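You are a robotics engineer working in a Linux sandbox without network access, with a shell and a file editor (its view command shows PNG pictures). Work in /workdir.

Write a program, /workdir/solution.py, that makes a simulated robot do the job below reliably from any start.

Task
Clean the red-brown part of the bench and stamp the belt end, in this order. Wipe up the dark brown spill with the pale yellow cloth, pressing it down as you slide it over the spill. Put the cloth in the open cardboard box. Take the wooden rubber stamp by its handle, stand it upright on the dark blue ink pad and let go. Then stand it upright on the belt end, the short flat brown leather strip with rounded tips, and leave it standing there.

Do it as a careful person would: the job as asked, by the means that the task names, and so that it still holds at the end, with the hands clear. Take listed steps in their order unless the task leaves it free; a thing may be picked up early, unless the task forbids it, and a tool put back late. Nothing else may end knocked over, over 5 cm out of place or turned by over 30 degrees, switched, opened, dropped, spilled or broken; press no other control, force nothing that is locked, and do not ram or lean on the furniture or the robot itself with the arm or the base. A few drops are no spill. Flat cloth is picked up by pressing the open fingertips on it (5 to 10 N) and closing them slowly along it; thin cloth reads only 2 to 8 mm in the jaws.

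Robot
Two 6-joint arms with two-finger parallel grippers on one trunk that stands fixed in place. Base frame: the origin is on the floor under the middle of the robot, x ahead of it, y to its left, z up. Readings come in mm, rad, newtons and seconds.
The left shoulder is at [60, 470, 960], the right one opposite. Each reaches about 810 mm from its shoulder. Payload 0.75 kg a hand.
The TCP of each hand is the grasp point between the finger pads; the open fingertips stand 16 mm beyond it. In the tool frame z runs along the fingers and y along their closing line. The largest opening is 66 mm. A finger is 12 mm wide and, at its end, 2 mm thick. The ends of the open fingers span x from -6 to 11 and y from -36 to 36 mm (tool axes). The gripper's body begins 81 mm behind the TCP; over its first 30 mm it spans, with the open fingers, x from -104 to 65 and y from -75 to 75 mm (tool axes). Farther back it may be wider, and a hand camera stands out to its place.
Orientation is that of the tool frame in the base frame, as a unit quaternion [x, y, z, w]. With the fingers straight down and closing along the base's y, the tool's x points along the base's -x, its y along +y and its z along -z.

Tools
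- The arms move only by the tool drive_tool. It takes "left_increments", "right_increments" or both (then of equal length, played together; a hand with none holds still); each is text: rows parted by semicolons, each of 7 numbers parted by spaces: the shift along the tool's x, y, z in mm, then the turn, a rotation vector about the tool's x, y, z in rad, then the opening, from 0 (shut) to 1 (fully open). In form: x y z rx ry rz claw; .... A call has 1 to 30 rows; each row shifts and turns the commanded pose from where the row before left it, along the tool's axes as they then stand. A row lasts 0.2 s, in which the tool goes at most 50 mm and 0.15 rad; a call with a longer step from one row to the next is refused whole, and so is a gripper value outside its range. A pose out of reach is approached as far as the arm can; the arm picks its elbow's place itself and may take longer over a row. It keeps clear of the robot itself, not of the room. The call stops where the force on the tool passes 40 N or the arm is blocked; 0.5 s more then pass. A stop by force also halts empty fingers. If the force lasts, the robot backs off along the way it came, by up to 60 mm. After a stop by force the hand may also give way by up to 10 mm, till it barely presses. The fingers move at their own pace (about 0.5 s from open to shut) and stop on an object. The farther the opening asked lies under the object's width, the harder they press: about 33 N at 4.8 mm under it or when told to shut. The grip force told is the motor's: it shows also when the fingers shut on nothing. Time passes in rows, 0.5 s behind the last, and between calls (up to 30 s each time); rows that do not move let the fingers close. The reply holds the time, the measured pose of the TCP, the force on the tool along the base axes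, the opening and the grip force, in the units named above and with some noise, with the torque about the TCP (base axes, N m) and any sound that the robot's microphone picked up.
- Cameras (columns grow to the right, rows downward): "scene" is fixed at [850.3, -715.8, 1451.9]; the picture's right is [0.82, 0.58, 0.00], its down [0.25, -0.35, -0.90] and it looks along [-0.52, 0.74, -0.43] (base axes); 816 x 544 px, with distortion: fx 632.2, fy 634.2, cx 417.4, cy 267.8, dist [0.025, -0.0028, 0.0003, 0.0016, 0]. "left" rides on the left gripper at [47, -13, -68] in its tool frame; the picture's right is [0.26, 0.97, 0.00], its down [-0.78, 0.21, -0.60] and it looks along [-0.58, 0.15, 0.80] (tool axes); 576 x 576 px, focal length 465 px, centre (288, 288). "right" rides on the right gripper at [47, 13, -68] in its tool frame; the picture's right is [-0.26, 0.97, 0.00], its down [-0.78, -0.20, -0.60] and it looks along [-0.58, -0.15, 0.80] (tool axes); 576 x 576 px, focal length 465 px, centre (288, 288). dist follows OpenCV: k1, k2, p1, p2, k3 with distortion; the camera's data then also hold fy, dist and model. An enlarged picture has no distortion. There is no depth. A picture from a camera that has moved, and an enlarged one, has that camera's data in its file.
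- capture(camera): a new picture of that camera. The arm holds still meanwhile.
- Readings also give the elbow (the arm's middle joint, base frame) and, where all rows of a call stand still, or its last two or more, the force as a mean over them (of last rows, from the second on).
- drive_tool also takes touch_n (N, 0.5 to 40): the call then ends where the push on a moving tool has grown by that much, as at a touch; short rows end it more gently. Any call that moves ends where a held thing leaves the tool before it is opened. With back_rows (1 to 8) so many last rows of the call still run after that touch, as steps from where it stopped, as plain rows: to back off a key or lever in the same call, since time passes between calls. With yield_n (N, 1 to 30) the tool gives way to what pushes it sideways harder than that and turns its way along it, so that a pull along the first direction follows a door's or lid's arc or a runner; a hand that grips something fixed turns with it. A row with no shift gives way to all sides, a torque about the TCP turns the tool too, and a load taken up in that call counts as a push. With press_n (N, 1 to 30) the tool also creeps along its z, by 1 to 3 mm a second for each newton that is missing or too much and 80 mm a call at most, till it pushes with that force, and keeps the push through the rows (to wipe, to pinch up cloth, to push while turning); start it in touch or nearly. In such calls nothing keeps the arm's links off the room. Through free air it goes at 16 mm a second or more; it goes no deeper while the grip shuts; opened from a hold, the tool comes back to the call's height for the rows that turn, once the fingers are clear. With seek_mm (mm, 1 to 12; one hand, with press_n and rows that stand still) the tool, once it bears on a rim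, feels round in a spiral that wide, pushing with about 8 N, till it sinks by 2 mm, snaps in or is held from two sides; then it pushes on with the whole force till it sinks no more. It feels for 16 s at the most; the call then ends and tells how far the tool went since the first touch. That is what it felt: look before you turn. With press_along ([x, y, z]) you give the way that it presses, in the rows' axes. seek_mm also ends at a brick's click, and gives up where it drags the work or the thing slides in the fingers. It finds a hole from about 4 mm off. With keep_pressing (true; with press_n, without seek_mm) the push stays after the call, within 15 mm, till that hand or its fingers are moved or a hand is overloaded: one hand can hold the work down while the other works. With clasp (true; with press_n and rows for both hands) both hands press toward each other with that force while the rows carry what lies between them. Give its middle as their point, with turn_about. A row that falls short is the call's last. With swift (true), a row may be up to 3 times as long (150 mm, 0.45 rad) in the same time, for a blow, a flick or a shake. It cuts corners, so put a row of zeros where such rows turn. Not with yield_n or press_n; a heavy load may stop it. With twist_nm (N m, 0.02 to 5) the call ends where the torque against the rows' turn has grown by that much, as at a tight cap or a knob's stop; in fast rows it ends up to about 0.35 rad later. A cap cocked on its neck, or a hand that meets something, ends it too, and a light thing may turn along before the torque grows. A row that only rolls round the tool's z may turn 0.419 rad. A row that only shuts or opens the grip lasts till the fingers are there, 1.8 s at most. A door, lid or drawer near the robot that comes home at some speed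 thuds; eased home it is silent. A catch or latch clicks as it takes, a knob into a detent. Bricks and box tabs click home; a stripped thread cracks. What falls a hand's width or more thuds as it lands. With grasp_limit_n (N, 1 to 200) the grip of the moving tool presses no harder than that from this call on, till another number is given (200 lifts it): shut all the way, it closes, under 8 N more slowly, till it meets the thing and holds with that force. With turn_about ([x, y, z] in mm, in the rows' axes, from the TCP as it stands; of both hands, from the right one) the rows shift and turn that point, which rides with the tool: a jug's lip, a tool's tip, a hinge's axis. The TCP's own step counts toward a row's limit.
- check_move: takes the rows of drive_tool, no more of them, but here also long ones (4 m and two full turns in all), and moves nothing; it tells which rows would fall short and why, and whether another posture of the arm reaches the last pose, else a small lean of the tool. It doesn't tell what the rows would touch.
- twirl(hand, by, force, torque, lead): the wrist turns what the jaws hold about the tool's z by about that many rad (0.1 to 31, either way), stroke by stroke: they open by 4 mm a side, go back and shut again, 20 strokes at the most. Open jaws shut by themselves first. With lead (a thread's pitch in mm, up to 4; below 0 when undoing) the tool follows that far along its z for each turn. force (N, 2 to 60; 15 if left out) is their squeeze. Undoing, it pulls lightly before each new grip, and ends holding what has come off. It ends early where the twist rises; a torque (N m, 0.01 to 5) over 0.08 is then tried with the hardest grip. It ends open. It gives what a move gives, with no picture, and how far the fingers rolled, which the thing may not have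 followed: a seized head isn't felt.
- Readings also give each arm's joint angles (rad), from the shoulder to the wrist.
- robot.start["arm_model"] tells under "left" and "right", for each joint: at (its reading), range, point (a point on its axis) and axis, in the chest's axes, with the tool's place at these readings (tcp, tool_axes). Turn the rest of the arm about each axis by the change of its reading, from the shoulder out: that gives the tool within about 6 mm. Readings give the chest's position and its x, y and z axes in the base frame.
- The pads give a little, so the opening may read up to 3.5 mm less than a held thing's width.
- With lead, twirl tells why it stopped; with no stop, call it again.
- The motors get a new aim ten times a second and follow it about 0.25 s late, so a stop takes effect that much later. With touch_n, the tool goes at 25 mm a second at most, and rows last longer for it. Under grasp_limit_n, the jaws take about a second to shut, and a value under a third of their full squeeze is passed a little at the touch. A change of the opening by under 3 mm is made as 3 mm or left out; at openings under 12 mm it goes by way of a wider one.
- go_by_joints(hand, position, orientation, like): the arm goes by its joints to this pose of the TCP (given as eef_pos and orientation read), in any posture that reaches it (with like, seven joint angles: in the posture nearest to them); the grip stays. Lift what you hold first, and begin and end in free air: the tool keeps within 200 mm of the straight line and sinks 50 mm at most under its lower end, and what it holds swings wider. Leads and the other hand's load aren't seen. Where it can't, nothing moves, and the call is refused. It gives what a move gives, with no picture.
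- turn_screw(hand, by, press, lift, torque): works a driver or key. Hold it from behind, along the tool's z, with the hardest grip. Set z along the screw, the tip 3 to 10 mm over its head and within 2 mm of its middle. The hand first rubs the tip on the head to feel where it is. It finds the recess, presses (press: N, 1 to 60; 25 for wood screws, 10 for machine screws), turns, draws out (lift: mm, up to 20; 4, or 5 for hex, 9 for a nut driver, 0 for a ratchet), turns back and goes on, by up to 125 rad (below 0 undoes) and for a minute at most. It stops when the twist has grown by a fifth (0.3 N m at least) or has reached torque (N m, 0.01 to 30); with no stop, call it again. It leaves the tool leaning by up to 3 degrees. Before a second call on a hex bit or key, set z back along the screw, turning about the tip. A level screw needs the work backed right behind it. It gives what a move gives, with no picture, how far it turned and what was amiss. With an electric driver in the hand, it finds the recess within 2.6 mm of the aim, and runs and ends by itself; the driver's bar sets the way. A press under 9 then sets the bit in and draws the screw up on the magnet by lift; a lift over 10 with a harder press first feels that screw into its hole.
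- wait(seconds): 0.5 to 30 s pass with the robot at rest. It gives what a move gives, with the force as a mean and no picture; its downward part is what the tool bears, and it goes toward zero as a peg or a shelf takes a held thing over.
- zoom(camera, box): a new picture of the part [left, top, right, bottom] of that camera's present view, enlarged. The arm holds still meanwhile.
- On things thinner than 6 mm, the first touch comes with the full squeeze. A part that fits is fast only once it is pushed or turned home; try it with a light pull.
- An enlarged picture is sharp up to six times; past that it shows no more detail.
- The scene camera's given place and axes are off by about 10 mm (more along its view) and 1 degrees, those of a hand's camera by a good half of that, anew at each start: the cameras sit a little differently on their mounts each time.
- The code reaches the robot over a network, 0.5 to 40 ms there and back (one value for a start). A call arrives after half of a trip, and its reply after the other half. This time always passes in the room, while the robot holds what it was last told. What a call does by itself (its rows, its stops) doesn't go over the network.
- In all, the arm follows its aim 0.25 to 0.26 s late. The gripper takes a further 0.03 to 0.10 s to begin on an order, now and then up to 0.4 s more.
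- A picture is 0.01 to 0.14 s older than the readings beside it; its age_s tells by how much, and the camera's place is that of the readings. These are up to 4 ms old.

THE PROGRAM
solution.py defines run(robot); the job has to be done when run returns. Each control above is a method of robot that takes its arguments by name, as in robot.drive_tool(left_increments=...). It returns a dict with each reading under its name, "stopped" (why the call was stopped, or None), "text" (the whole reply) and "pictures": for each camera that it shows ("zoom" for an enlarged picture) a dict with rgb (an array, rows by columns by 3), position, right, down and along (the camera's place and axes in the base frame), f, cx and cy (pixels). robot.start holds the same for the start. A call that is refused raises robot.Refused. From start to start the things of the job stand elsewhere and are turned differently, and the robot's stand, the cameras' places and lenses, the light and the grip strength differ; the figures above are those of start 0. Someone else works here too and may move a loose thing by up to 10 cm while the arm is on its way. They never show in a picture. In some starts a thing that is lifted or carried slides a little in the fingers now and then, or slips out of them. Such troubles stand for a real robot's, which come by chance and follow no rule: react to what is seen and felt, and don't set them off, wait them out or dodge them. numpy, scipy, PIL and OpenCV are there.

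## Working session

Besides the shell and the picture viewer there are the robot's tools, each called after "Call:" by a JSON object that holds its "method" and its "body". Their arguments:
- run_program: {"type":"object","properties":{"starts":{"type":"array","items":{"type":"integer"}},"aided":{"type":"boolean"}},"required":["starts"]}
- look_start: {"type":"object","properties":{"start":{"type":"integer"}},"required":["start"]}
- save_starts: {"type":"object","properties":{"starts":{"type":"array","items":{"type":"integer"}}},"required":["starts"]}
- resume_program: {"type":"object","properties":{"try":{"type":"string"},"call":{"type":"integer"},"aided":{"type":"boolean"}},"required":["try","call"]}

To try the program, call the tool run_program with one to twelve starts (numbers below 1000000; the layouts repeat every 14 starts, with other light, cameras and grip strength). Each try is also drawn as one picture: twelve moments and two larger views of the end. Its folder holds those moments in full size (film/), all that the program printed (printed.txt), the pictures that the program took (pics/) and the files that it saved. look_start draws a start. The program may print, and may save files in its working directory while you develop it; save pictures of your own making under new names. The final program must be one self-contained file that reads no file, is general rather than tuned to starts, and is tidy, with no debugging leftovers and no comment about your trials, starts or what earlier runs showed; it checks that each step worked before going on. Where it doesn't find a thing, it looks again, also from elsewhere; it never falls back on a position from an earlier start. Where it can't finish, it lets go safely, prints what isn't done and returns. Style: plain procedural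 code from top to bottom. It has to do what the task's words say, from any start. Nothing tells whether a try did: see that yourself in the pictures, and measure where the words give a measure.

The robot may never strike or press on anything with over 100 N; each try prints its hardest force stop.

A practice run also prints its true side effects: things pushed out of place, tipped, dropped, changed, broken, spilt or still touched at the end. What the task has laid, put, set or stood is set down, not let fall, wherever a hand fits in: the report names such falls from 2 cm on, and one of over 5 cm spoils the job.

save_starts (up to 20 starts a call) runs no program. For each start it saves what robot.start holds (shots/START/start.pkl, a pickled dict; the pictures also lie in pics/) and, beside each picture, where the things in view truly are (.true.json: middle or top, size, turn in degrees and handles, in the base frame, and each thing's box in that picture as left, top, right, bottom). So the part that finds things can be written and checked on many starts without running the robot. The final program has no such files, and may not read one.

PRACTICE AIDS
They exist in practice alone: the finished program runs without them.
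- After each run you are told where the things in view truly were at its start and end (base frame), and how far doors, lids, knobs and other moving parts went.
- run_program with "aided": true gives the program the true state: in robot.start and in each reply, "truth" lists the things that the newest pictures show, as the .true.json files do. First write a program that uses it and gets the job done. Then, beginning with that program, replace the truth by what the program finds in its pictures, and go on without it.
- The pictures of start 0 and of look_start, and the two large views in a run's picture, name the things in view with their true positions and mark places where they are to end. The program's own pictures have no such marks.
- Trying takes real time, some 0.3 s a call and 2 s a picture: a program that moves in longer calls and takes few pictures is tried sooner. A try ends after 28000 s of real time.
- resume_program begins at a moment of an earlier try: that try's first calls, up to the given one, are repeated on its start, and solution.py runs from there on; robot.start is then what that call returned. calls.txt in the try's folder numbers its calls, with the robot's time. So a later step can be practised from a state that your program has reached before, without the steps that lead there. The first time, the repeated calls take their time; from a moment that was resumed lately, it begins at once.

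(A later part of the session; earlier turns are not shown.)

View /workdir/dev/a.jpg

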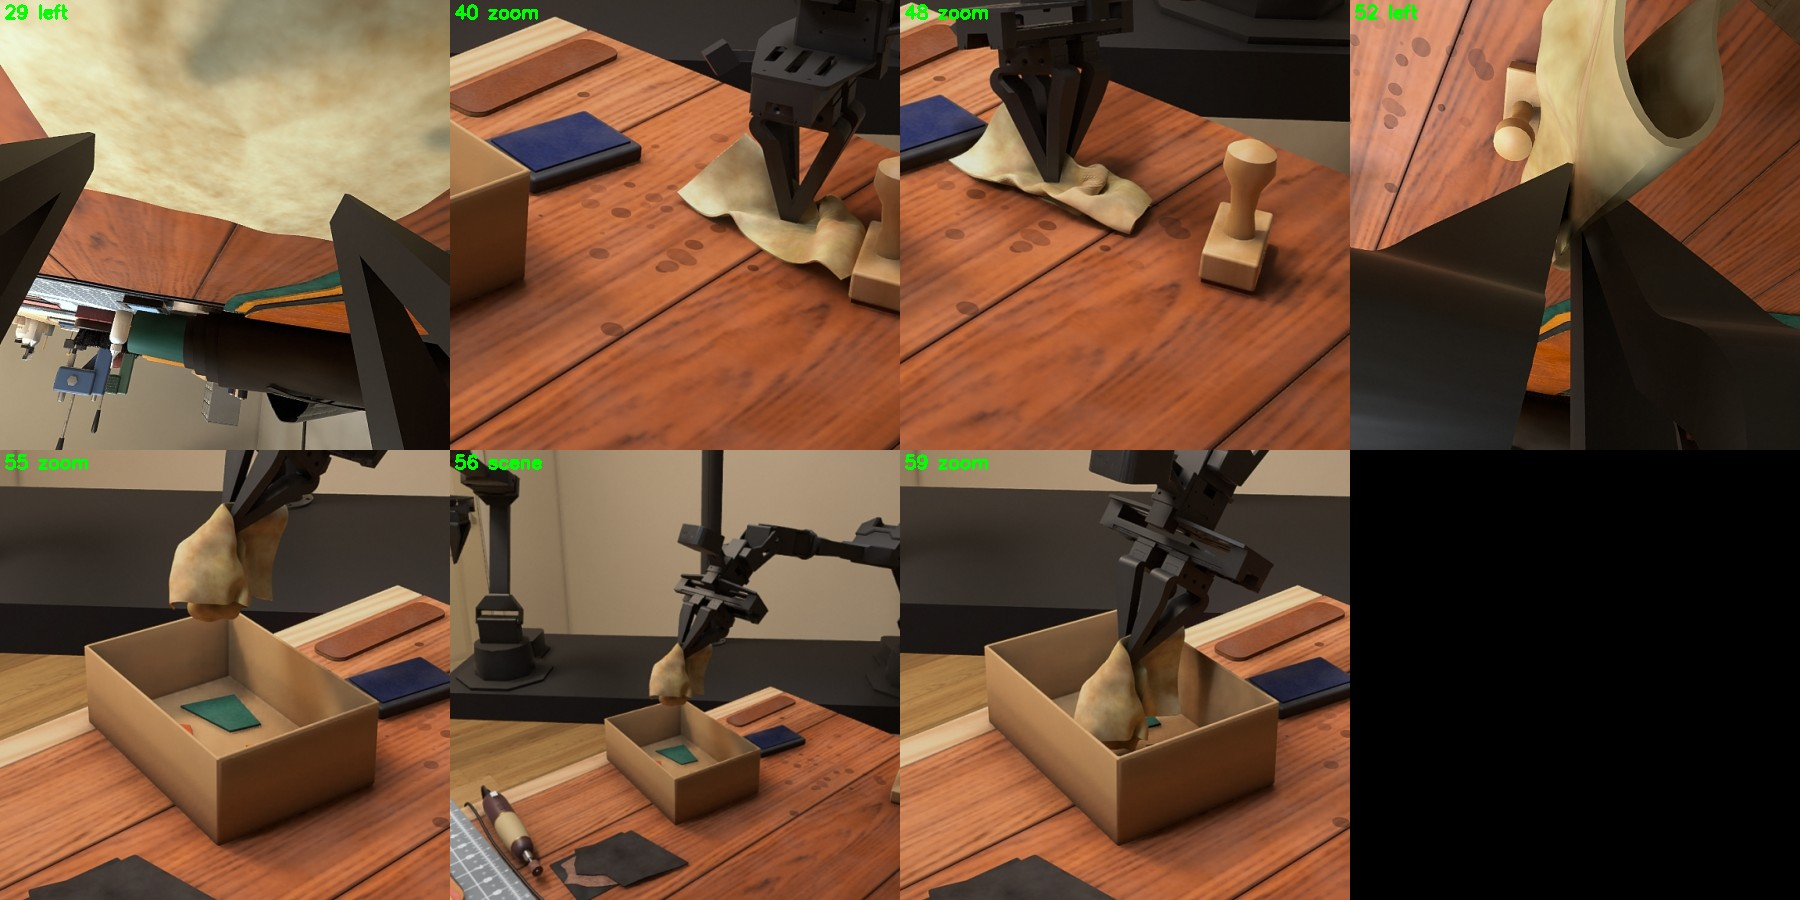

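```bash
cd /workdir/dev && ls && cat p1_arm.py && cat p2_cam.py
```

```text
a.jpg
a.png
b.jpg
ba.py
ba_003_start0.pkl
ba_003_start1.pkl
base.py
build.sh
cache
cal.pkl
exp1.py
exp2.py
exp3.py
exp4.py
exp5.py
kin.py
lay.py
logwrap.py
mkcal.py
o1.txt
o2.txt
off.py
ov0.jpg
ov12.jpg
ov16.jpg
ov4.jpg
ov8.jpg
p1_arm.py
p1_arm.v1
p2_cam.py
p2_cam.v1
p3_see.py
p3_see.v1
p4_look.py
p5_job.py
par.py
par_003_start0.pkl
par_003_start1.pkl
pics.py
pv.py
t1.py
t10.py
t11.py
t12.py
t13.py
t2.py
t3.py
t4.py
t5.py
t6.py
t7.py
t8.py
t9.py
tipfit.py
tipfit2.py
tipfit3.py
tipfit4.py
tips.pkl
tips3.pkl
tmp2.py
tmpk.py
util.py
v1.py
v2.py
v3.py
v4.py
"""Wipe up the spill, put the cloth in the box, ink the stamp and stand it on the belt end.

The left arm does the job. It first looks the bench over, and the wood grain and its own fingertips
in those pictures tell it the errors of its joints, of its camera's mount and of the bench's height.
All poses below are in the base frame with these errors taken out; lengths are in mm, angles in rad.
"""
from itertools import product
from types import SimpleNamespace

import cv2
import numpy as np
from scipy.ndimage import gaussian_filter1d, median_filter
from scipy.optimize import least_squares
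from scipy.spatial.distance import cdist
from scipy.spatial.transform import Rotation

UP = np.array([0.0, 0.0, 1.0])

# The arm.
JOINTS = [0, 1, 3, 4, 5, 6]                 # the six of the seven readings that move
OPENING = 66.0
TIP = 16.0                                  # from the TCP to the fingertips
HAND = 200.0                                # from the wrist to the TCP
STRETCH = 592.0                             # the most that is asked from the shoulder to the wrist
ELBOW_BENT = 0.3                            # the elbow joint stays above this
SAG = np.array([0.0, -0.020, -0.004, 0.0, -0.003, 0.0])           # a joint's aim less its angle
FRICTION = np.array([0.003, 0.017, 0.007, 0.004, 0.004, 0.003])   # how far a joint trails its aim


class GiveUp(Exception):
    """A step can't be finished."""


def turn(vector):
    return cv2.Rodrigues(np.asarray(vector, float))[0]


def turn_between(a, b):
    """The rotation vector, in base axes, that turns the axes a into the axes b."""
    return Rotation.from_matrix(b @ a.T).as_rotvec()


def heading(angle):
    return np.array([np.cos(angle), np.sin(angle), 0.0])


def wrap(angle, period):
    return (angle + period / 2) % period - period / 2


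# ---------------------------------------------------------------- the arm

def make_rig(robot):
    """All that the program knows about the robot and the bench."""
    model, chest = robot.start["arm_model"]["left"], np.array(robot.start["chest position"])
    axes = np.array(model["axis"])[JOINTS]
    points = np.array(model["point"])[JOINTS] + chest
    rig = SimpleNamespace(
        robot=robot, reading=robot.start, claw=1.0, trail=np.zeros(6), offsets=np.zeros(6),
        home=np.array(model["at"])[JOINTS], limits=np.array(model["range"])[JOINTS],
        axes=axes / np.linalg.norm(axes, axis=1, keepdims=True), points=points, shoulder=points[1],
        home_tcp=np.array(model["tcp"]) + chest,
        home_axes=Rotation.from_matrix(np.array(model["tool_axes"]).T).as_matrix(),
        bench=BENCH_GUESS, wood=None, scene=robot.start["pictures"]["scene"], held=None, things={})
    place, axes = camera_of(robot.start["pictures"]["left"])
    tcp, tool = forward(rig, read_joints(rig))[:2]
    rig.mount = rig.given_mount = (tool.T @ (place - tcp), tool.T @ axes)
    return rig


def forward(rig, joints):
    """The TCP, the tool's axes and the Jacobian at these joint angles."""
    rotation, shift, axes, points = np.eye(3), np.zeros(3), [], []
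    for axis, point, angle in zip(rig.axes, rig.points, joints - rig.home):
        axes.append(rotation @ axis)
        points.append(rotation @ point + shift)
        step = turn(axis * angle)
        shift = shift + rotation @ (point - step @ point)
        rotation = rotation @ step
    tcp, axes = rotation @ rig.home_tcp + shift, np.array(axes)
    return tcp, rotation @ rig.home_axes, np.vstack([np.cross(axes, tcp - np.array(points)).T, axes.T])


def inverse(rig, tcp, tool, joints):
    """The joint angles near the given ones that reach the pose, or come nearest to it."""
    joints = np.array(joints, float)
    for _ in range(40):
        at, axes, jacobian = forward(rig, joints)
        step = np.linalg.lstsq(jacobian, np.r_[tcp - at, turn_between(axes, tool)], rcond=None)[0]
        joints += step * min(1.0, 0.3 / (np.abs(step).max() + 1e-12))
        joints[2] = max(joints[2], ELBOW_BENT)
        if np.abs(step).max() < 1e-5:
            break
    return joints


def read_joints(rig):
    """The motors' angles, from the pose reading, which has more digits than theirs."""
    reading = rig.reading
    tool = Rotation.from_quat(reading["left_orientation"]).as_matrix()
    return inverse(rig, np.array(reading["left_eef_pos"]), tool, np.array(reading["left_joint angles"])[JOINTS])


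def hand_pose(rig):
    return forward(rig, read_joints(rig) + rig.offsets)[:2]


def bearing(rig, point):
    return np.arctan2(point[1] - rig.shoulder[1], point[0] - rig.shoulder[0])


def tool_axes(rig, point, lean=0.0, roll=0.0):
    """Fingers down at the point, leaning away from the shoulder and rolled about themselves."""
    return turn(UP * bearing(rig, point)) @ turn([0, np.pi - lean, 0]) @ turn([0, 0, roll])


def in_reach(rig, tcp, tool):
    return np.linalg.norm(tcp - HAND * tool[:, 2] - rig.shoulder) <= STRETCH


def least_lean(rig, tcp):
    for lean in np.radians(np.arange(0, 80)):
        if in_reach(rig, tcp, tool_axes(rig, tcp, lean)):
            return lean
    raise GiveUp("a place is out of reach")


def drive(rig, rows, **options):
    """Plays rows of shift, turn and opening; returns why they were stopped, or None."""
    for first in range(0, len(rows), 30):
        text = "; ".join(" ".join(f"{value:.5f}" for value in row) for row in rows[first:first + 30])
        rig.reading = rig.robot.drive_tool(left_increments=text, **options)
        rig.claw = rows[first:first + 30][-1][6]
        if rig.reading["stopped"]:
            return rig.reading["stopped"]
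    return None


def work_claw(rig, openings, **options):
    return drive(rig, [[0] * 6 + [opening] for opening in openings], **options)


def pressing(rig, force):
    """The options of a call that presses straight down."""
    tool = Rotation.from_quat(rig.reading["left_orientation"]).as_matrix()
    return {"press_n": force, "press_along": (tool.T @ -UP).tolist()}


def follow(rig, poses, step=30.0, **options):
    """Moves straight from pose to pose, aiming each joint ahead by as much as it trails."""
    start = joints = read_joints(rig)
    trail = rig.trail.copy()
    aims = [forward(rig, joints + SAG + trail)[:2]]
    at, axes = hand_pose(rig)
    for tcp, tool in poses:
        rotation = turn_between(axes, tool)
        count = int(np.ceil(max(np.linalg.norm(tcp - at) / step, np.linalg.norm(rotation) / 0.1, 1e-3)))
        for part in np.arange(1, count + 1) / count:
            ahead = inverse(rig, at + part * (tcp - at), turn(part * rotation) @ axes,
                            joints + rig.offsets) - rig.offsets
            friction = FRICTION * [1, np.linalg.norm((at + part * (tcp - at) - rig.shoulder)[:2]) / 440, 1, 1, 1, 1]
            trail = np.clip(trail + 12 * (ahead - joints), -friction, friction)
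            joints = ahead
            aims.append(forward(rig, joints + SAG + trail)[:2])
        at, axes = tcp, tool
    rows = []
    for (a, a_axes), (b, b_axes) in zip(aims, aims[1:]):
        shift, rotation = a_axes.T @ (b - a), a_axes.T @ turn_between(a_axes, b_axes)
        count = int(max(np.linalg.norm(shift) / 48, np.linalg.norm(rotation) / 0.14)) + 1
        for k in range(count):
            rows.append([*turn(-rotation * k / count) @ shift / count, *rotation / count, rig.claw])
    stopped = drive(rig, rows, **options)
    reached = read_joints(rig)
    short = np.where(np.abs(reached - start) < 0.002, joints - reached, 0.0)
    rig.trail = np.clip(trail + (0 if stopped else short), -friction, friction)
    return stopped


def move(rig, tcp, tool, within=3.0, step=30.0):
    """Moves through free air and corrects until the hand is that near; returns whether it is."""
    for _ in range(6):
        stopped = follow(rig, [(tcp, tool)], step)
        at, axes = hand_pose(rig)
        if np.linalg.norm(tcp - at) <= within and np.linalg.norm(turn_between(axes, tool)) < 0.012 * within:
            return True
        if stopped:
            return False
        step = min(step, 8.0)
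    return False


# ---------------------------------------------------------------- pictures and calibration

BENCH_GUESS = 885.0
MAP_CORNER, MAP_SIZE = np.array([180.0, -280.0]), np.array([760.0, 860.0])   # what the arm can reach
TIP_CORNERS = np.array([[8.0, -33.2, TIP], [-1.7, -33.2, TIP], [8.0, 33.2, TIP], [-1.7, 33.2, TIP]])


def camera_of(picture):
    axes = np.array([picture["right"], picture["down"], picture["along"]], float).T
    return np.array(picture["position"], float), Rotation.from_matrix(axes).as_matrix()


def make_view(picture, place, axes):
    lens = np.array([[picture["f"], 0, picture["cx"] - 0.5], [0, picture["f"], picture["cy"] - 0.5], [0, 0, 1]])
    rgb = np.ascontiguousarray(picture["rgb"][:, :, :3])
    return SimpleNamespace(rgb=rgb, lens=lens, place=place, axes=axes, clear=np.ones(rgb.shape[:2], np.uint8))


def project(view, points):
    pixels = (points - view.place) @ view.axes @ view.lens.T
    return pixels[..., :2] / np.maximum(pixels[..., 2:], 1e-6)


def cast(view, pixels, z):
    """Where the rays through the pixels meet the level plane at z."""
    rays = np.c_[pixels, np.ones(len(pixels))] @ np.linalg.inv(view.lens).T @ view.axes.T
    return view.place + rays * ((z - view.place[2]) / rays[:, 2:])


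def from_above(view, image, z, scale, corner=MAP_CORNER, size=MAP_SIZE):
    """The image laid on the level plane at z, at scale mm a pixel; columns run along x, rows along y."""
    x, y, height = view.place
    to_pixels = view.lens @ view.axes.T @ [[scale, 0, corner[0] - x], [0, scale, corner[1] - y], [0, 0, z - height]]
    columns, rows = (size / scale).astype(int)
    laid = cv2.warpPerspective(image, to_pixels, (columns, rows), flags=cv2.INTER_LINEAR | cv2.WARP_INVERSE_MAP)
    laid[np.add.outer(to_pixels[2, 1] * np.arange(rows), to_pixels[2, 0] * np.arange(columns)) + to_pixels[2, 2] <= 0] = 0
    return laid


def disc(diameter):
    return cv2.getStructuringElement(cv2.MORPH_ELLIPSE, (int(diameter) | 1, int(diameter) | 1))


def find_grain(rig, view):
    """Marks the features of the red-brown wood in the view."""
    scale = 0.8
    rgb = from_above(view, view.rgb, rig.bench, scale).astype(np.float32) + 1
    wood = ((rgb[..., 0] > 60) & (rgb[..., 1] < 0.72 * rgb[..., 0])).astype(np.uint8)
    wood = cv2.erode(cv2.morphologyEx(wood, cv2.MORPH_CLOSE, disc(7)), disc(11))
    grey = np.log(rgb[..., 0] + rgb[..., 1])
    grey = 128 + 600 * (cv2.GaussianBlur(grey, (0, 0), 0.8) - cv2.GaussianBlur(grey, (0, 0), 8))
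    sift = cv2.SIFT_create(contrastThreshold=0.03, edgeThreshold=12)
    keys, view.marks = sift.detectAndCompute(np.clip(grey, 0, 255).astype(np.uint8), wood)
    view.spots = np.array([key.pt for key in keys]).reshape(-1, 2) * scale + MAP_CORNER
    view.pixels = project(view, np.c_[view.spots, np.full(len(keys), rig.bench)])


def match_grain(a, b):
    """The pixels of both views that show the same spots of the bench, or None."""
    if min(len(a.spots), len(b.spots)) < 20:
        return None
    near = (cdist(a.spots, b.spots) < 90).astype(np.uint8)
    found = cv2.BFMatcher().knnMatch(a.marks, b.marks, k=2, mask=near)
    pairs = np.array([(m[0].queryIdx, m[0].trainIdx) for m in found
                      if len(m) == 2 and m[0].distance < 0.8 * m[1].distance])
    if len(pairs) < 20:
        return None
    _, agree = cv2.findHomography(a.spots[pairs[:, 0]], b.spots[pairs[:, 1]], cv2.RANSAC, 1.0)
    if agree is None or agree.sum() < 20:
        return None
    pairs = pairs[agree[:, 0] > 0]
    pairs = pairs[::len(pairs) // 80 + 1]
    return a.pixels[pairs[:, 0]], b.pixels[pairs[:, 1]]


def find_fingertips(views):
    """The four corners of the open fingers' tips; the fingers are dark in every view."""
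    bright = cv2.GaussianBlur(np.max([view.rgb[..., 0] for view in views], axis=0), (0, 0), 0.7)
    level = (np.percentile(bright, 8) + np.percentile(bright, 60)) / 2
    dark = cv2.morphologyEx((bright < level).astype(np.uint8), cv2.MORPH_OPEN, disc(3))
    _, labels = cv2.connectedComponents(dark)
    corners = []
    for column, ways in ((2, [(1, -0.8), (1, 0.27)]), (-3, [(-0.45, -1), (-1, -0.15)])):
        along_edge = labels[:, column][labels[:, column] > 0]
        if not len(along_edge):
            return None
        finger = (labels == np.bincount(along_edge).argmax()).astype(np.uint8)
        outline = max(cv2.findContours(finger, cv2.RETR_EXTERNAL, cv2.CHAIN_APPROX_NONE)[0], key=len)[:, 0]
        for way in np.array(ways):
            out = outline @ way / np.linalg.norm(way)
            corners.append(outline[out > out.max() - 0.7].mean(axis=0))
            outline = outline[np.linalg.norm(outline - corners[-1], axis=1) < 90]
    return np.array(corners)


def calibrate(rig, views):
    """Fits the joints' offsets, the camera's mount and the bench's height to the views; returns whether they fit."""
    for view in views:
        find_grain(rig, view)
    matches = [(a, b, match_grain(a, b)) for i, a in enumerate(views) for b in views[:i]]
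    matches = [(a, b, *pixels) for a, b, pixels in matches if pixels]
    corners = find_fingertips(views)
    if len(matches) < 8 or corners is None:
        return False
    mount_place, mount_axes = rig.given_mount
    spread = np.r_[np.radians([0.01, 0.4, 0.5, 2, 2, 3]), 8, 8, 8, np.radians([0.5, 0.5, 0.5]), 30]

    def misfit(errors, tolerance):
        change = errors * spread
        rig.offsets, rig.bench = change[:6], BENCH_GUESS + change[12]
        rig.mount = (mount_place + change[6:9], turn(change[9:12]) @ mount_axes)
        for view in views:
            view.place, view.axes = hand_camera(rig, view.joints)
        in_tool = SimpleNamespace(lens=views[0].lens, place=rig.mount[0], axes=rig.mount[1])
        grain = np.vstack([project(b, cast(a, in_a, rig.bench)) - in_b for a, b, in_a, in_b in matches])
        grain /= (1 + (grain / tolerance) ** 2) ** 0.4
        return np.r_[errors, (project(in_tool, TIP_CORNERS) - corners).ravel() / 0.7, grain.ravel() / 1.5]

    errors = np.zeros(13)
    for tolerance in (100.0, 1.0):
        errors = least_squares(misfit, errors, args=(tolerance,), max_nfev=12).x
    left_over = np.abs(misfit(errors, 1.0))
    if np.median(left_over[21:]) > 0.5 or left_over[13:21].max() > 10:
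        rig.offsets, rig.bench, rig.mount = np.zeros(6), BENCH_GUESS, rig.given_mount
        return False
    rig.wood = np.median([a.rgb[row, column] for a, _, in_a, _ in matches for column, row in in_a.astype(int)], axis=0)
    return True


def hand_camera(rig, joints):
    tcp, tool = forward(rig, joints + rig.offsets)[:2]
    return tcp + tool @ rig.mount[0], tool @ rig.mount[1]


def hand_view(rig, picture):
    place, axes = camera_of(picture)
    tool = axes @ rig.given_mount[1].T
    joints = inverse(rig, place - tool @ rig.given_mount[0], tool, read_joints(rig))
    view = make_view(picture, *hand_camera(rig, joints))
    view.joints, view.width = joints, rig.reading["left_width"]
    return view
```

```bash
cd /workdir/dev && cat p3_see.py
```

```text
# ---------------------------------------------------------------- finding the things

def plate(length, width, z, rounding=1.0):
    """Points round a level rectangle with rounded corners."""
    angles = np.radians(np.add.outer([0, 90, 180, 270], np.linspace(0, 90, 5)))
    centres = np.array([[1, 1], [-1, 1], [-1, -1], [1, -1]]) * [length / 2 - rounding, width / 2 - rounding]
    points = (centres[:, None] + rounding * np.dstack([np.cos(angles), np.sin(angles)])).reshape(-1, 2)
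    return np.c_[points, np.full(len(points), z)]


def turned_piece(*profile):
    return np.vstack([plate(2 * radius, 2 * radius, z, radius) for z, radius in profile])


WOOD, WOOD_HUE = np.array([1.0, 0.575, 0.37]), 18.0
GRID = 2                                    # the size of a cell of the map
SEARCH = 40                                 # pixels to both sides of an outline in which it is looked for

# Each thing's size, its colour, the face by which it is searched for, and the convex parts that it is fitted by.
SHAPES = {
    "box": SimpleNamespace(size=(200, 140, 70), colour="tan", score=0.5, face=plate(198, 138, 70), parts=[plate(198, 138, 70)]),
    "pad": SimpleNamespace(size=(90, 60, 14), colour="blue", score=0.7, face=plate(78.5, 48.5, 13),
                           parts=[plate(78.5, 48.5, 13)]),
    "belt": SimpleNamespace(size=(160, 38, 4), colour="smooth", score=0.38, face=plate(160, 38, 4, 13.5),
                            parts=[plate(160, 38, 4, 13.5)]),
    "stamp": SimpleNamespace(size=(62, 30, 78), colour="tan", score=0.5, face=plate(62, 30, 19), parts=[
        np.vstack([plate(62, 30, 4, 2), plate(62, 30, 19, 2)]), turned_piece((19, 8), (34, 6.5)),
        turned_piece((34, 6.5), (50, 8)), turned_piece((50, 8), (62, 14), (72, 13), (78, 4))]),
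}

# What has no fixed shape: its colour, the colour of its core, its least width in cells and the core's least area.
PATCHES = {"cloth": ("yellow", "yellow", 9, 1200), "spill": ("trace", "spill", 5, 80)}


def ramp(value, low, high):
    return np.clip((value - low) / (high - low), 0, 1).astype(np.float32)


def against_wood(layer, wooden):
    """The layer less what it is on the wood round about."""
    coarse = np.where(wooden, layer, np.median(layer[wooden]) if wooden.any() else 0)[8::16, 8::16]
    return layer - cv2.resize(median_filter(coarse, 13), layer.shape[::-1])


def describe(view, wood):
    """Adds maps of edges and colours to the view, after balancing its colours by that of the wood."""
    rgb = np.minimum(cv2.GaussianBlur(view.rgb * np.float32(WOOD * wood[0] / wood), (0, 0), 1.0), 255)
    red, green, blue = rgb.transpose(2, 0, 1)
    chroma = rgb.max(axis=2) - rgb.min(axis=2)
    hue = np.degrees(np.arctan2(1.732 * (green - blue), 2 * red - green - blue)) - WOOD_HUE
    wooden = (np.abs(hue) < 5) & (chroma > 45)
    wood_red = np.median(red[wooden]) if wooden.sum() > 2000 else wood[0]
    greenness = np.log((green + 5) / (red + 5) / WOOD[1])
    tinge = [against_wood(np.log((channel + 5) / (red + 5)), wooden) for channel in (green, blue)]
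    channels = np.dstack([np.log(rgb + 20), np.clip(hue, -15, 30) * ramp(chroma, 10, 40) / 25])
    slope = (cv2.Sobel(channels, -1, 1, 0) + 1j * cv2.Sobel(channels, -1, 0, 1)) / 8
    view.edges = np.complex64((slope ** 2).sum(axis=2) / ((np.abs(slope) ** 2).sum(axis=2) + 0.03 ** 2))
    grain = np.hypot(cv2.GaussianBlur(view.edges.real, (0, 0), 2), cv2.GaussianBlur(view.edges.imag, (0, 0), 2))
    view.colours = {
        "wood": ramp(np.abs(hue), 8, 5) * ramp(chroma, 15, 30),
        "smooth": ramp(grain, 0.15, 0.04) * ramp(np.abs(hue), 9, 5) * ramp(chroma, 20, 35),
        "tan": ramp(hue, 3, 8) * ramp(hue, 32, 24) * ramp(chroma, 15, 30),
        "blue": ramp(blue / (red + 5), 1.0, 1.3) * ramp(blue, 20, 35),
        "yellow": ramp(hue, 14, 19) * ramp(hue, 65, 55) * ramp(greenness, 0.32, 0.4) * ramp(red / wood_red, 0.3, 0.5),
        "spill": ramp(greenness, -0.25, -0.42) * ramp(np.abs(hue), 14, 10),
        "trace": ramp(tinge[0], -0.08, -0.15) * ramp(tinge[1], -0.22, -0.38) * ramp(np.abs(hue), 14, 10),
        "reddish": ramp(np.abs(hue), 20, 14) * ramp(chroma, 10, 20)}
    black = (red < 0.42 * wood_red) & (chroma < 0.2 * wood_red) & (view.colours["blue"] < 0.3)
    _, labels = cv2.connectedComponents(cv2.morphologyEx(black.astype(np.uint8), cv2.MORPH_OPEN, disc(21)))
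    fingers = np.isin(labels, labels[:, [0, -1]]) & (labels > 0)
    view.clear = 1 - cv2.dilate(fingers.astype(np.float32), disc(9))
    return view


def merged(views, layers, z):
    """The mean of the views' layers on the level plane at z; it is 0 where no view shows the plane."""
    stacks = [np.float32(np.dstack([*maps, view.clear]) * view.clear[..., None]) for view, maps in zip(views, layers)]
    total = sum(from_above(view, stack, z, 1.0) for view, stack in zip(views, stacks))
    total = cv2.blur(total, (3, 3))[::GRID, ::GRID]
    return total[..., :-1] / np.maximum(total[..., -1:], 1)


def level_edges(view):
    """The view's edges with their directions as they run on a level plane."""
    rows, columns = np.indices(view.edges.shape)
    across = np.exp(0.5j * np.angle(view.edges))
    lines = np.dstack([across.real, across.imag, -across.real * columns - across.imag * rows])
    normals = lines @ view.lens @ view.axes.T
    return np.abs(view.edges) * np.exp(2j * np.arctan2(normals[..., 1], normals[..., 0]))


def round_hull(pixels, points, step):
    """Evenly spaced points round the convex hull of the pixels, and the outward directions there."""
    order = cv2.convexHull(pixels.astype(np.float32), returnPoints=False)[:, 0]
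    order = np.r_[order, order[0]]
    sides = np.diff(pixels[order], axis=0) @ [1, 1j]
    ends = np.r_[0, np.cumsum(np.linalg.norm(np.diff(points[order], axis=0), axis=1))]
    stops = np.arange(step / 2, ends[-1], step)
    between = np.array([np.interp(stops, ends, coordinate) for coordinate in points[order].T]).T
    return between, (-1j * sides / np.abs(sides))[np.searchsorted(ends, stops) - 1], pixels[order].astype(np.float32)


def balanced(outward):
    """Weights by which the short sides of an outline count as much as the long ones."""
    weights = 1 / (np.outer(outward, outward.conj()).real ** 8).sum(axis=1)
    return weights / weights.sum()


def likely_poses(rig, views, shape, z):
    """The poses on the bench at which the shape's face best matches the views' edges and colour."""
    layers = [(edges.real, edges.imag, view.colours[shape.colour]) for view in views for edges in [level_edges(view)]]
    maps = cv2.GaussianBlur(merged(views, layers, z + shape.face[0, 2]), (0, 0), 0.7)
    half = int(np.hypot(*shape.size[:2]) / 4) + 3
    points, outward, hull = round_hull(shape.face[:, :2] / 2, shape.face[:, :2] / 2, 0.5)
    weights = balanced(outward)
    best, best_yaw = np.full(maps.shape[:2], -9.0), np.zeros(maps.shape[:2])
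    for yaw in np.arange(0, np.pi, 2.5 / half):
        rotation, edges = turn(UP * yaw)[:2, :2], weights * (outward * np.exp(1j * yaw)) ** 2
        kernels = np.zeros((3, 2 * half + 1, 2 * half + 1), np.float32)
        for kernel, part in zip(kernels, (edges.real, edges.imag)):
            np.add.at(kernel, tuple(np.round(points @ rotation.T + half).astype(int).T[::-1]), part)
        cv2.fillConvexPoly(kernels[2], np.round(hull @ rotation.T + half).astype(np.int32), 1 / cv2.contourArea(hull))
        *outline, colour = [cv2.filter2D(maps[..., k], -1, kernels[k], borderType=cv2.BORDER_CONSTANT) for k in range(3)]
        match = (sum(outline) + 0.3 * colour) * ramp(colour, 0, 0.4)
        best_yaw[match > best], best = yaw, np.maximum(match, best)
    best[rig.inland < -45] = -9.0
    poses = []
    for _ in range(5):
        row, column = np.unravel_index(best.argmax(), best.shape)
        poses.append(standing([*MAP_CORNER + [GRID * column, GRID * row], z], best_yaw[row, column]))
        cv2.circle(best, (int(column), int(row)), 6, -9.0, -1)
    return poses


def sample(layer, pixels):
    """The layer's values at pixels that are given as complex numbers."""
    return cv2.remap(layer, np.float32(pixels.real), np.float32(pixels.imag), cv2.INTER_LINEAR)


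def evidence(view, shape, place, axes):
    """The points of the shape's outline that the view shows, their outward directions and weights, and how
    much the picture looks like that outline at each pixel's step along these directions."""
    parts = [place + part @ axes.T for part in shape.parts]
    if ((np.vstack(parts) - view.place) @ view.axes[:, 2]).min() < 20:
        return None
    hulls = [round_hull(project(view, part), part, sum(shape.size[:2]) / 50) for part in parts]
    points, outward = (np.concatenate(column) for column in list(zip(*hulls))[:2])
    pixels = project(view, points)
    outer = np.array([all(cv2.pointPolygonTest(hull, pixel, True) < 0.5 for _, _, hull in hulls)
                      for pixel in pixels.tolist()])
    points, outward = points[outer], outward[outer]
    lines = (pixels[outer] @ [1, 1j])[:, None] + outward[:, None] * np.arange(-SEARCH - 3, SEARCH + 4)
    edges = sample(view.edges.real, lines) + 1j * sample(view.edges.imag, lines)
    colour, clear = sample(view.colours[shape.colour], lines), sample(view.clear, lines)[:, 3:-3]
    match = clear * (0.7 * (edges / outward[:, None] ** 2).real[:, 3:-3] + 0.3 * (colour[:, :-6] - colour[:, 6:]))
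    shown = clear[:, SEARCH] > 0.9
    return (points[shown], outward[shown], balanced(outward)[shown], match[shown]) if shown.sum() > 5 else None


def share(views, colour, points):
    """How much of that colour the views show at the points."""
    seen = [(sample(view.colours[colour], pixels), sample(view.clear, pixels))
            for view in views for pixels in [(project(view, points) @ [1, 1j])[:, None]]]
    return sum((value * clear).sum() for value, clear in seen) / max(sum(clear.sum() for _, clear in seen), 1)


def fit(views, shape, place, axes, spread):
    """Shifts and turns the shape, by about the spread, till its outline lies best on the views."""
    chance = np.random.default_rng(0)
    for scale in (1, 0.6, 0.35, 0.2, 0.1, 0.05):
        changes = chance.normal(size=(600, 6)) * spread * scale
        changes[0] = 0
        scores, seen = np.zeros(len(changes)), [0.0]
        middle = place + axes[:, 2] * shape.size[2] / 2
        for view, found in [(view, evidence(view, shape, place, axes)) for view in views]:
            if found:
                points, outward, weights, match = found
                moves = [*np.eye(3), *(np.cross(axis, points - middle) for axis in np.eye(3))]
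                slopes = [(project(view, points + 0.01 * move) - project(view, points)) @ [1, 1j] for move in moves]
                shifts = changes @ (slopes / outward).real / 0.01
                match = gaussian_filter1d(match, 0.3 + min(0.25 * shifts.std(), 8), axis=1)
                steps = np.clip(np.round(shifts).astype(int) + SEARCH, 0, 2 * SEARCH)
                scores += match[np.arange(len(points)), steps] @ weights
                seen.append(weights.sum())
        change = changes[np.argsort(-scores, kind="stable")[:6]].mean(axis=0) if sum(seen) else np.zeros(6)
        place, axes = middle + change[:3] + turn(change[3:]) @ (place - middle), turn(change[3:]) @ axes
    inside = np.vstack([shape.face * [part, part, 1] for part in (0.3, 0.5, 0.7)])
    colour = share(views, shape.colour, place + inside @ axes.T)
    score = scores.max() / max(sum(seen), 0.5) * min(1.0, colour / 0.5)
    return SimpleNamespace(place=place, axes=axes, score=score, seen=max(seen), colour=colour)


def map_worktop(rig, views):
    """Notes for each place on the map how far inside the red-brown part of the bench it lies."""
    wood = np.uint8(colour_map(views, "wood", rig.bench) > 0.45)
    hull = cv2.convexHull(cv2.findNonZero(cv2.morphologyEx(wood, cv2.MORPH_OPEN, disc(15))))
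    top = cv2.fillConvexPoly(np.zeros(wood.shape, np.uint8), hull, 1)
    rig.inland = GRID * (cv2.distanceTransform(top, cv2.DIST_L2, 3) - cv2.distanceTransform(1 - top, cv2.DIST_L2, 3))


def colour_map(views, colour, z):
    return merged(views, [[view.colours[colour]] for view in views], z)[..., 0]


def patches(mask, narrowest):
    """The mask's patches, numbered from 1, without what is narrower than so many cells."""
    mask = cv2.morphologyEx(np.uint8(mask), cv2.MORPH_CLOSE, disc(3))
    return cv2.connectedComponents(cv2.morphologyEx(mask, cv2.MORPH_OPEN, disc(narrowest)))[1]


def places_of(rig, mask):
    cells = np.argwhere(mask)[:, ::-1]
    return np.c_[MAP_CORNER + GRID * cells, np.full(len(cells), rig.bench)]


def standing(place, yaw):
    return np.array(place, float), turn(UP * yaw)


def without(views, rig, names):
    """The views with those things' pictures marked as hidden."""
    views = [SimpleNamespace(**{**vars(view), "clear": view.clear.copy()}) for view in views]
    for name in set(names) & set(rig.things):
        thing, shape = rig.things[name], SHAPES[name]
        for part in shape.parts if name == "stamp" else [np.vstack([shape.face, shape.face * [1, 1, 0]])]:
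            points = thing.place + part @ thing.axes.T
            for view in views:
                if ((points - view.place) @ view.axes[:, 2]).min() > 20:
                    hull = cv2.convexHull(np.int32(project(view, points)))
                    cv2.polylines(cv2.fillConvexPoly(view.clear, hull, 0), [hull], True, 0, 5)
    return views


def find_patch(rig, views, name):
    """The cloth or the spill: its middle and the places that it covers, or None."""
    colour, core, narrowest, least_area = PATCHES[name]
    views = without(views, rig, ["box", "stamp"])
    labels = patches((colour_map(views, colour, rig.bench) > 0.5) & (rig.inland > 4), narrowest)
    areas = np.bincount(labels.ravel(), (colour_map(views, core, rig.bench) * (labels > 0)).ravel()) * GRID ** 2
    if areas.max() < least_area:
        return None
    places = places_of(rig, labels == areas.argmax())
    return SimpleNamespace(place=places.mean(axis=0), places=places)


def is_good(name, found):
    return found.score > SHAPES[name].score and found.seen > 0.55


def refit(rig, views, name, place, axes):
    """The thing as the views show it near that pose, or None."""
    shape = SHAPES[name]
    views = views if name == "stamp" else without(views, rig, ["stamp"])
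    found = fit(views, shape, place, axes, np.array([2.5, 2.5, 0, 0, 0, 4 / shape.size[0]]))
    return found if is_good(name, found) else None


def search(rig, views, name):
    """The thing, wherever on the bench the views show it, or None."""
    if name in PATCHES:
        return find_patch(rig, views, name)
    found = []
    for level in [0, 13] if name == "stamp" else [0]:
        found += [refit(rig, views, name, *pose) for pose in likely_poses(rig, views, SHAPES[name], rig.bench + level)]
    return max(filter(None, found), key=lambda thing: thing.score * thing.seen, default=None)
```

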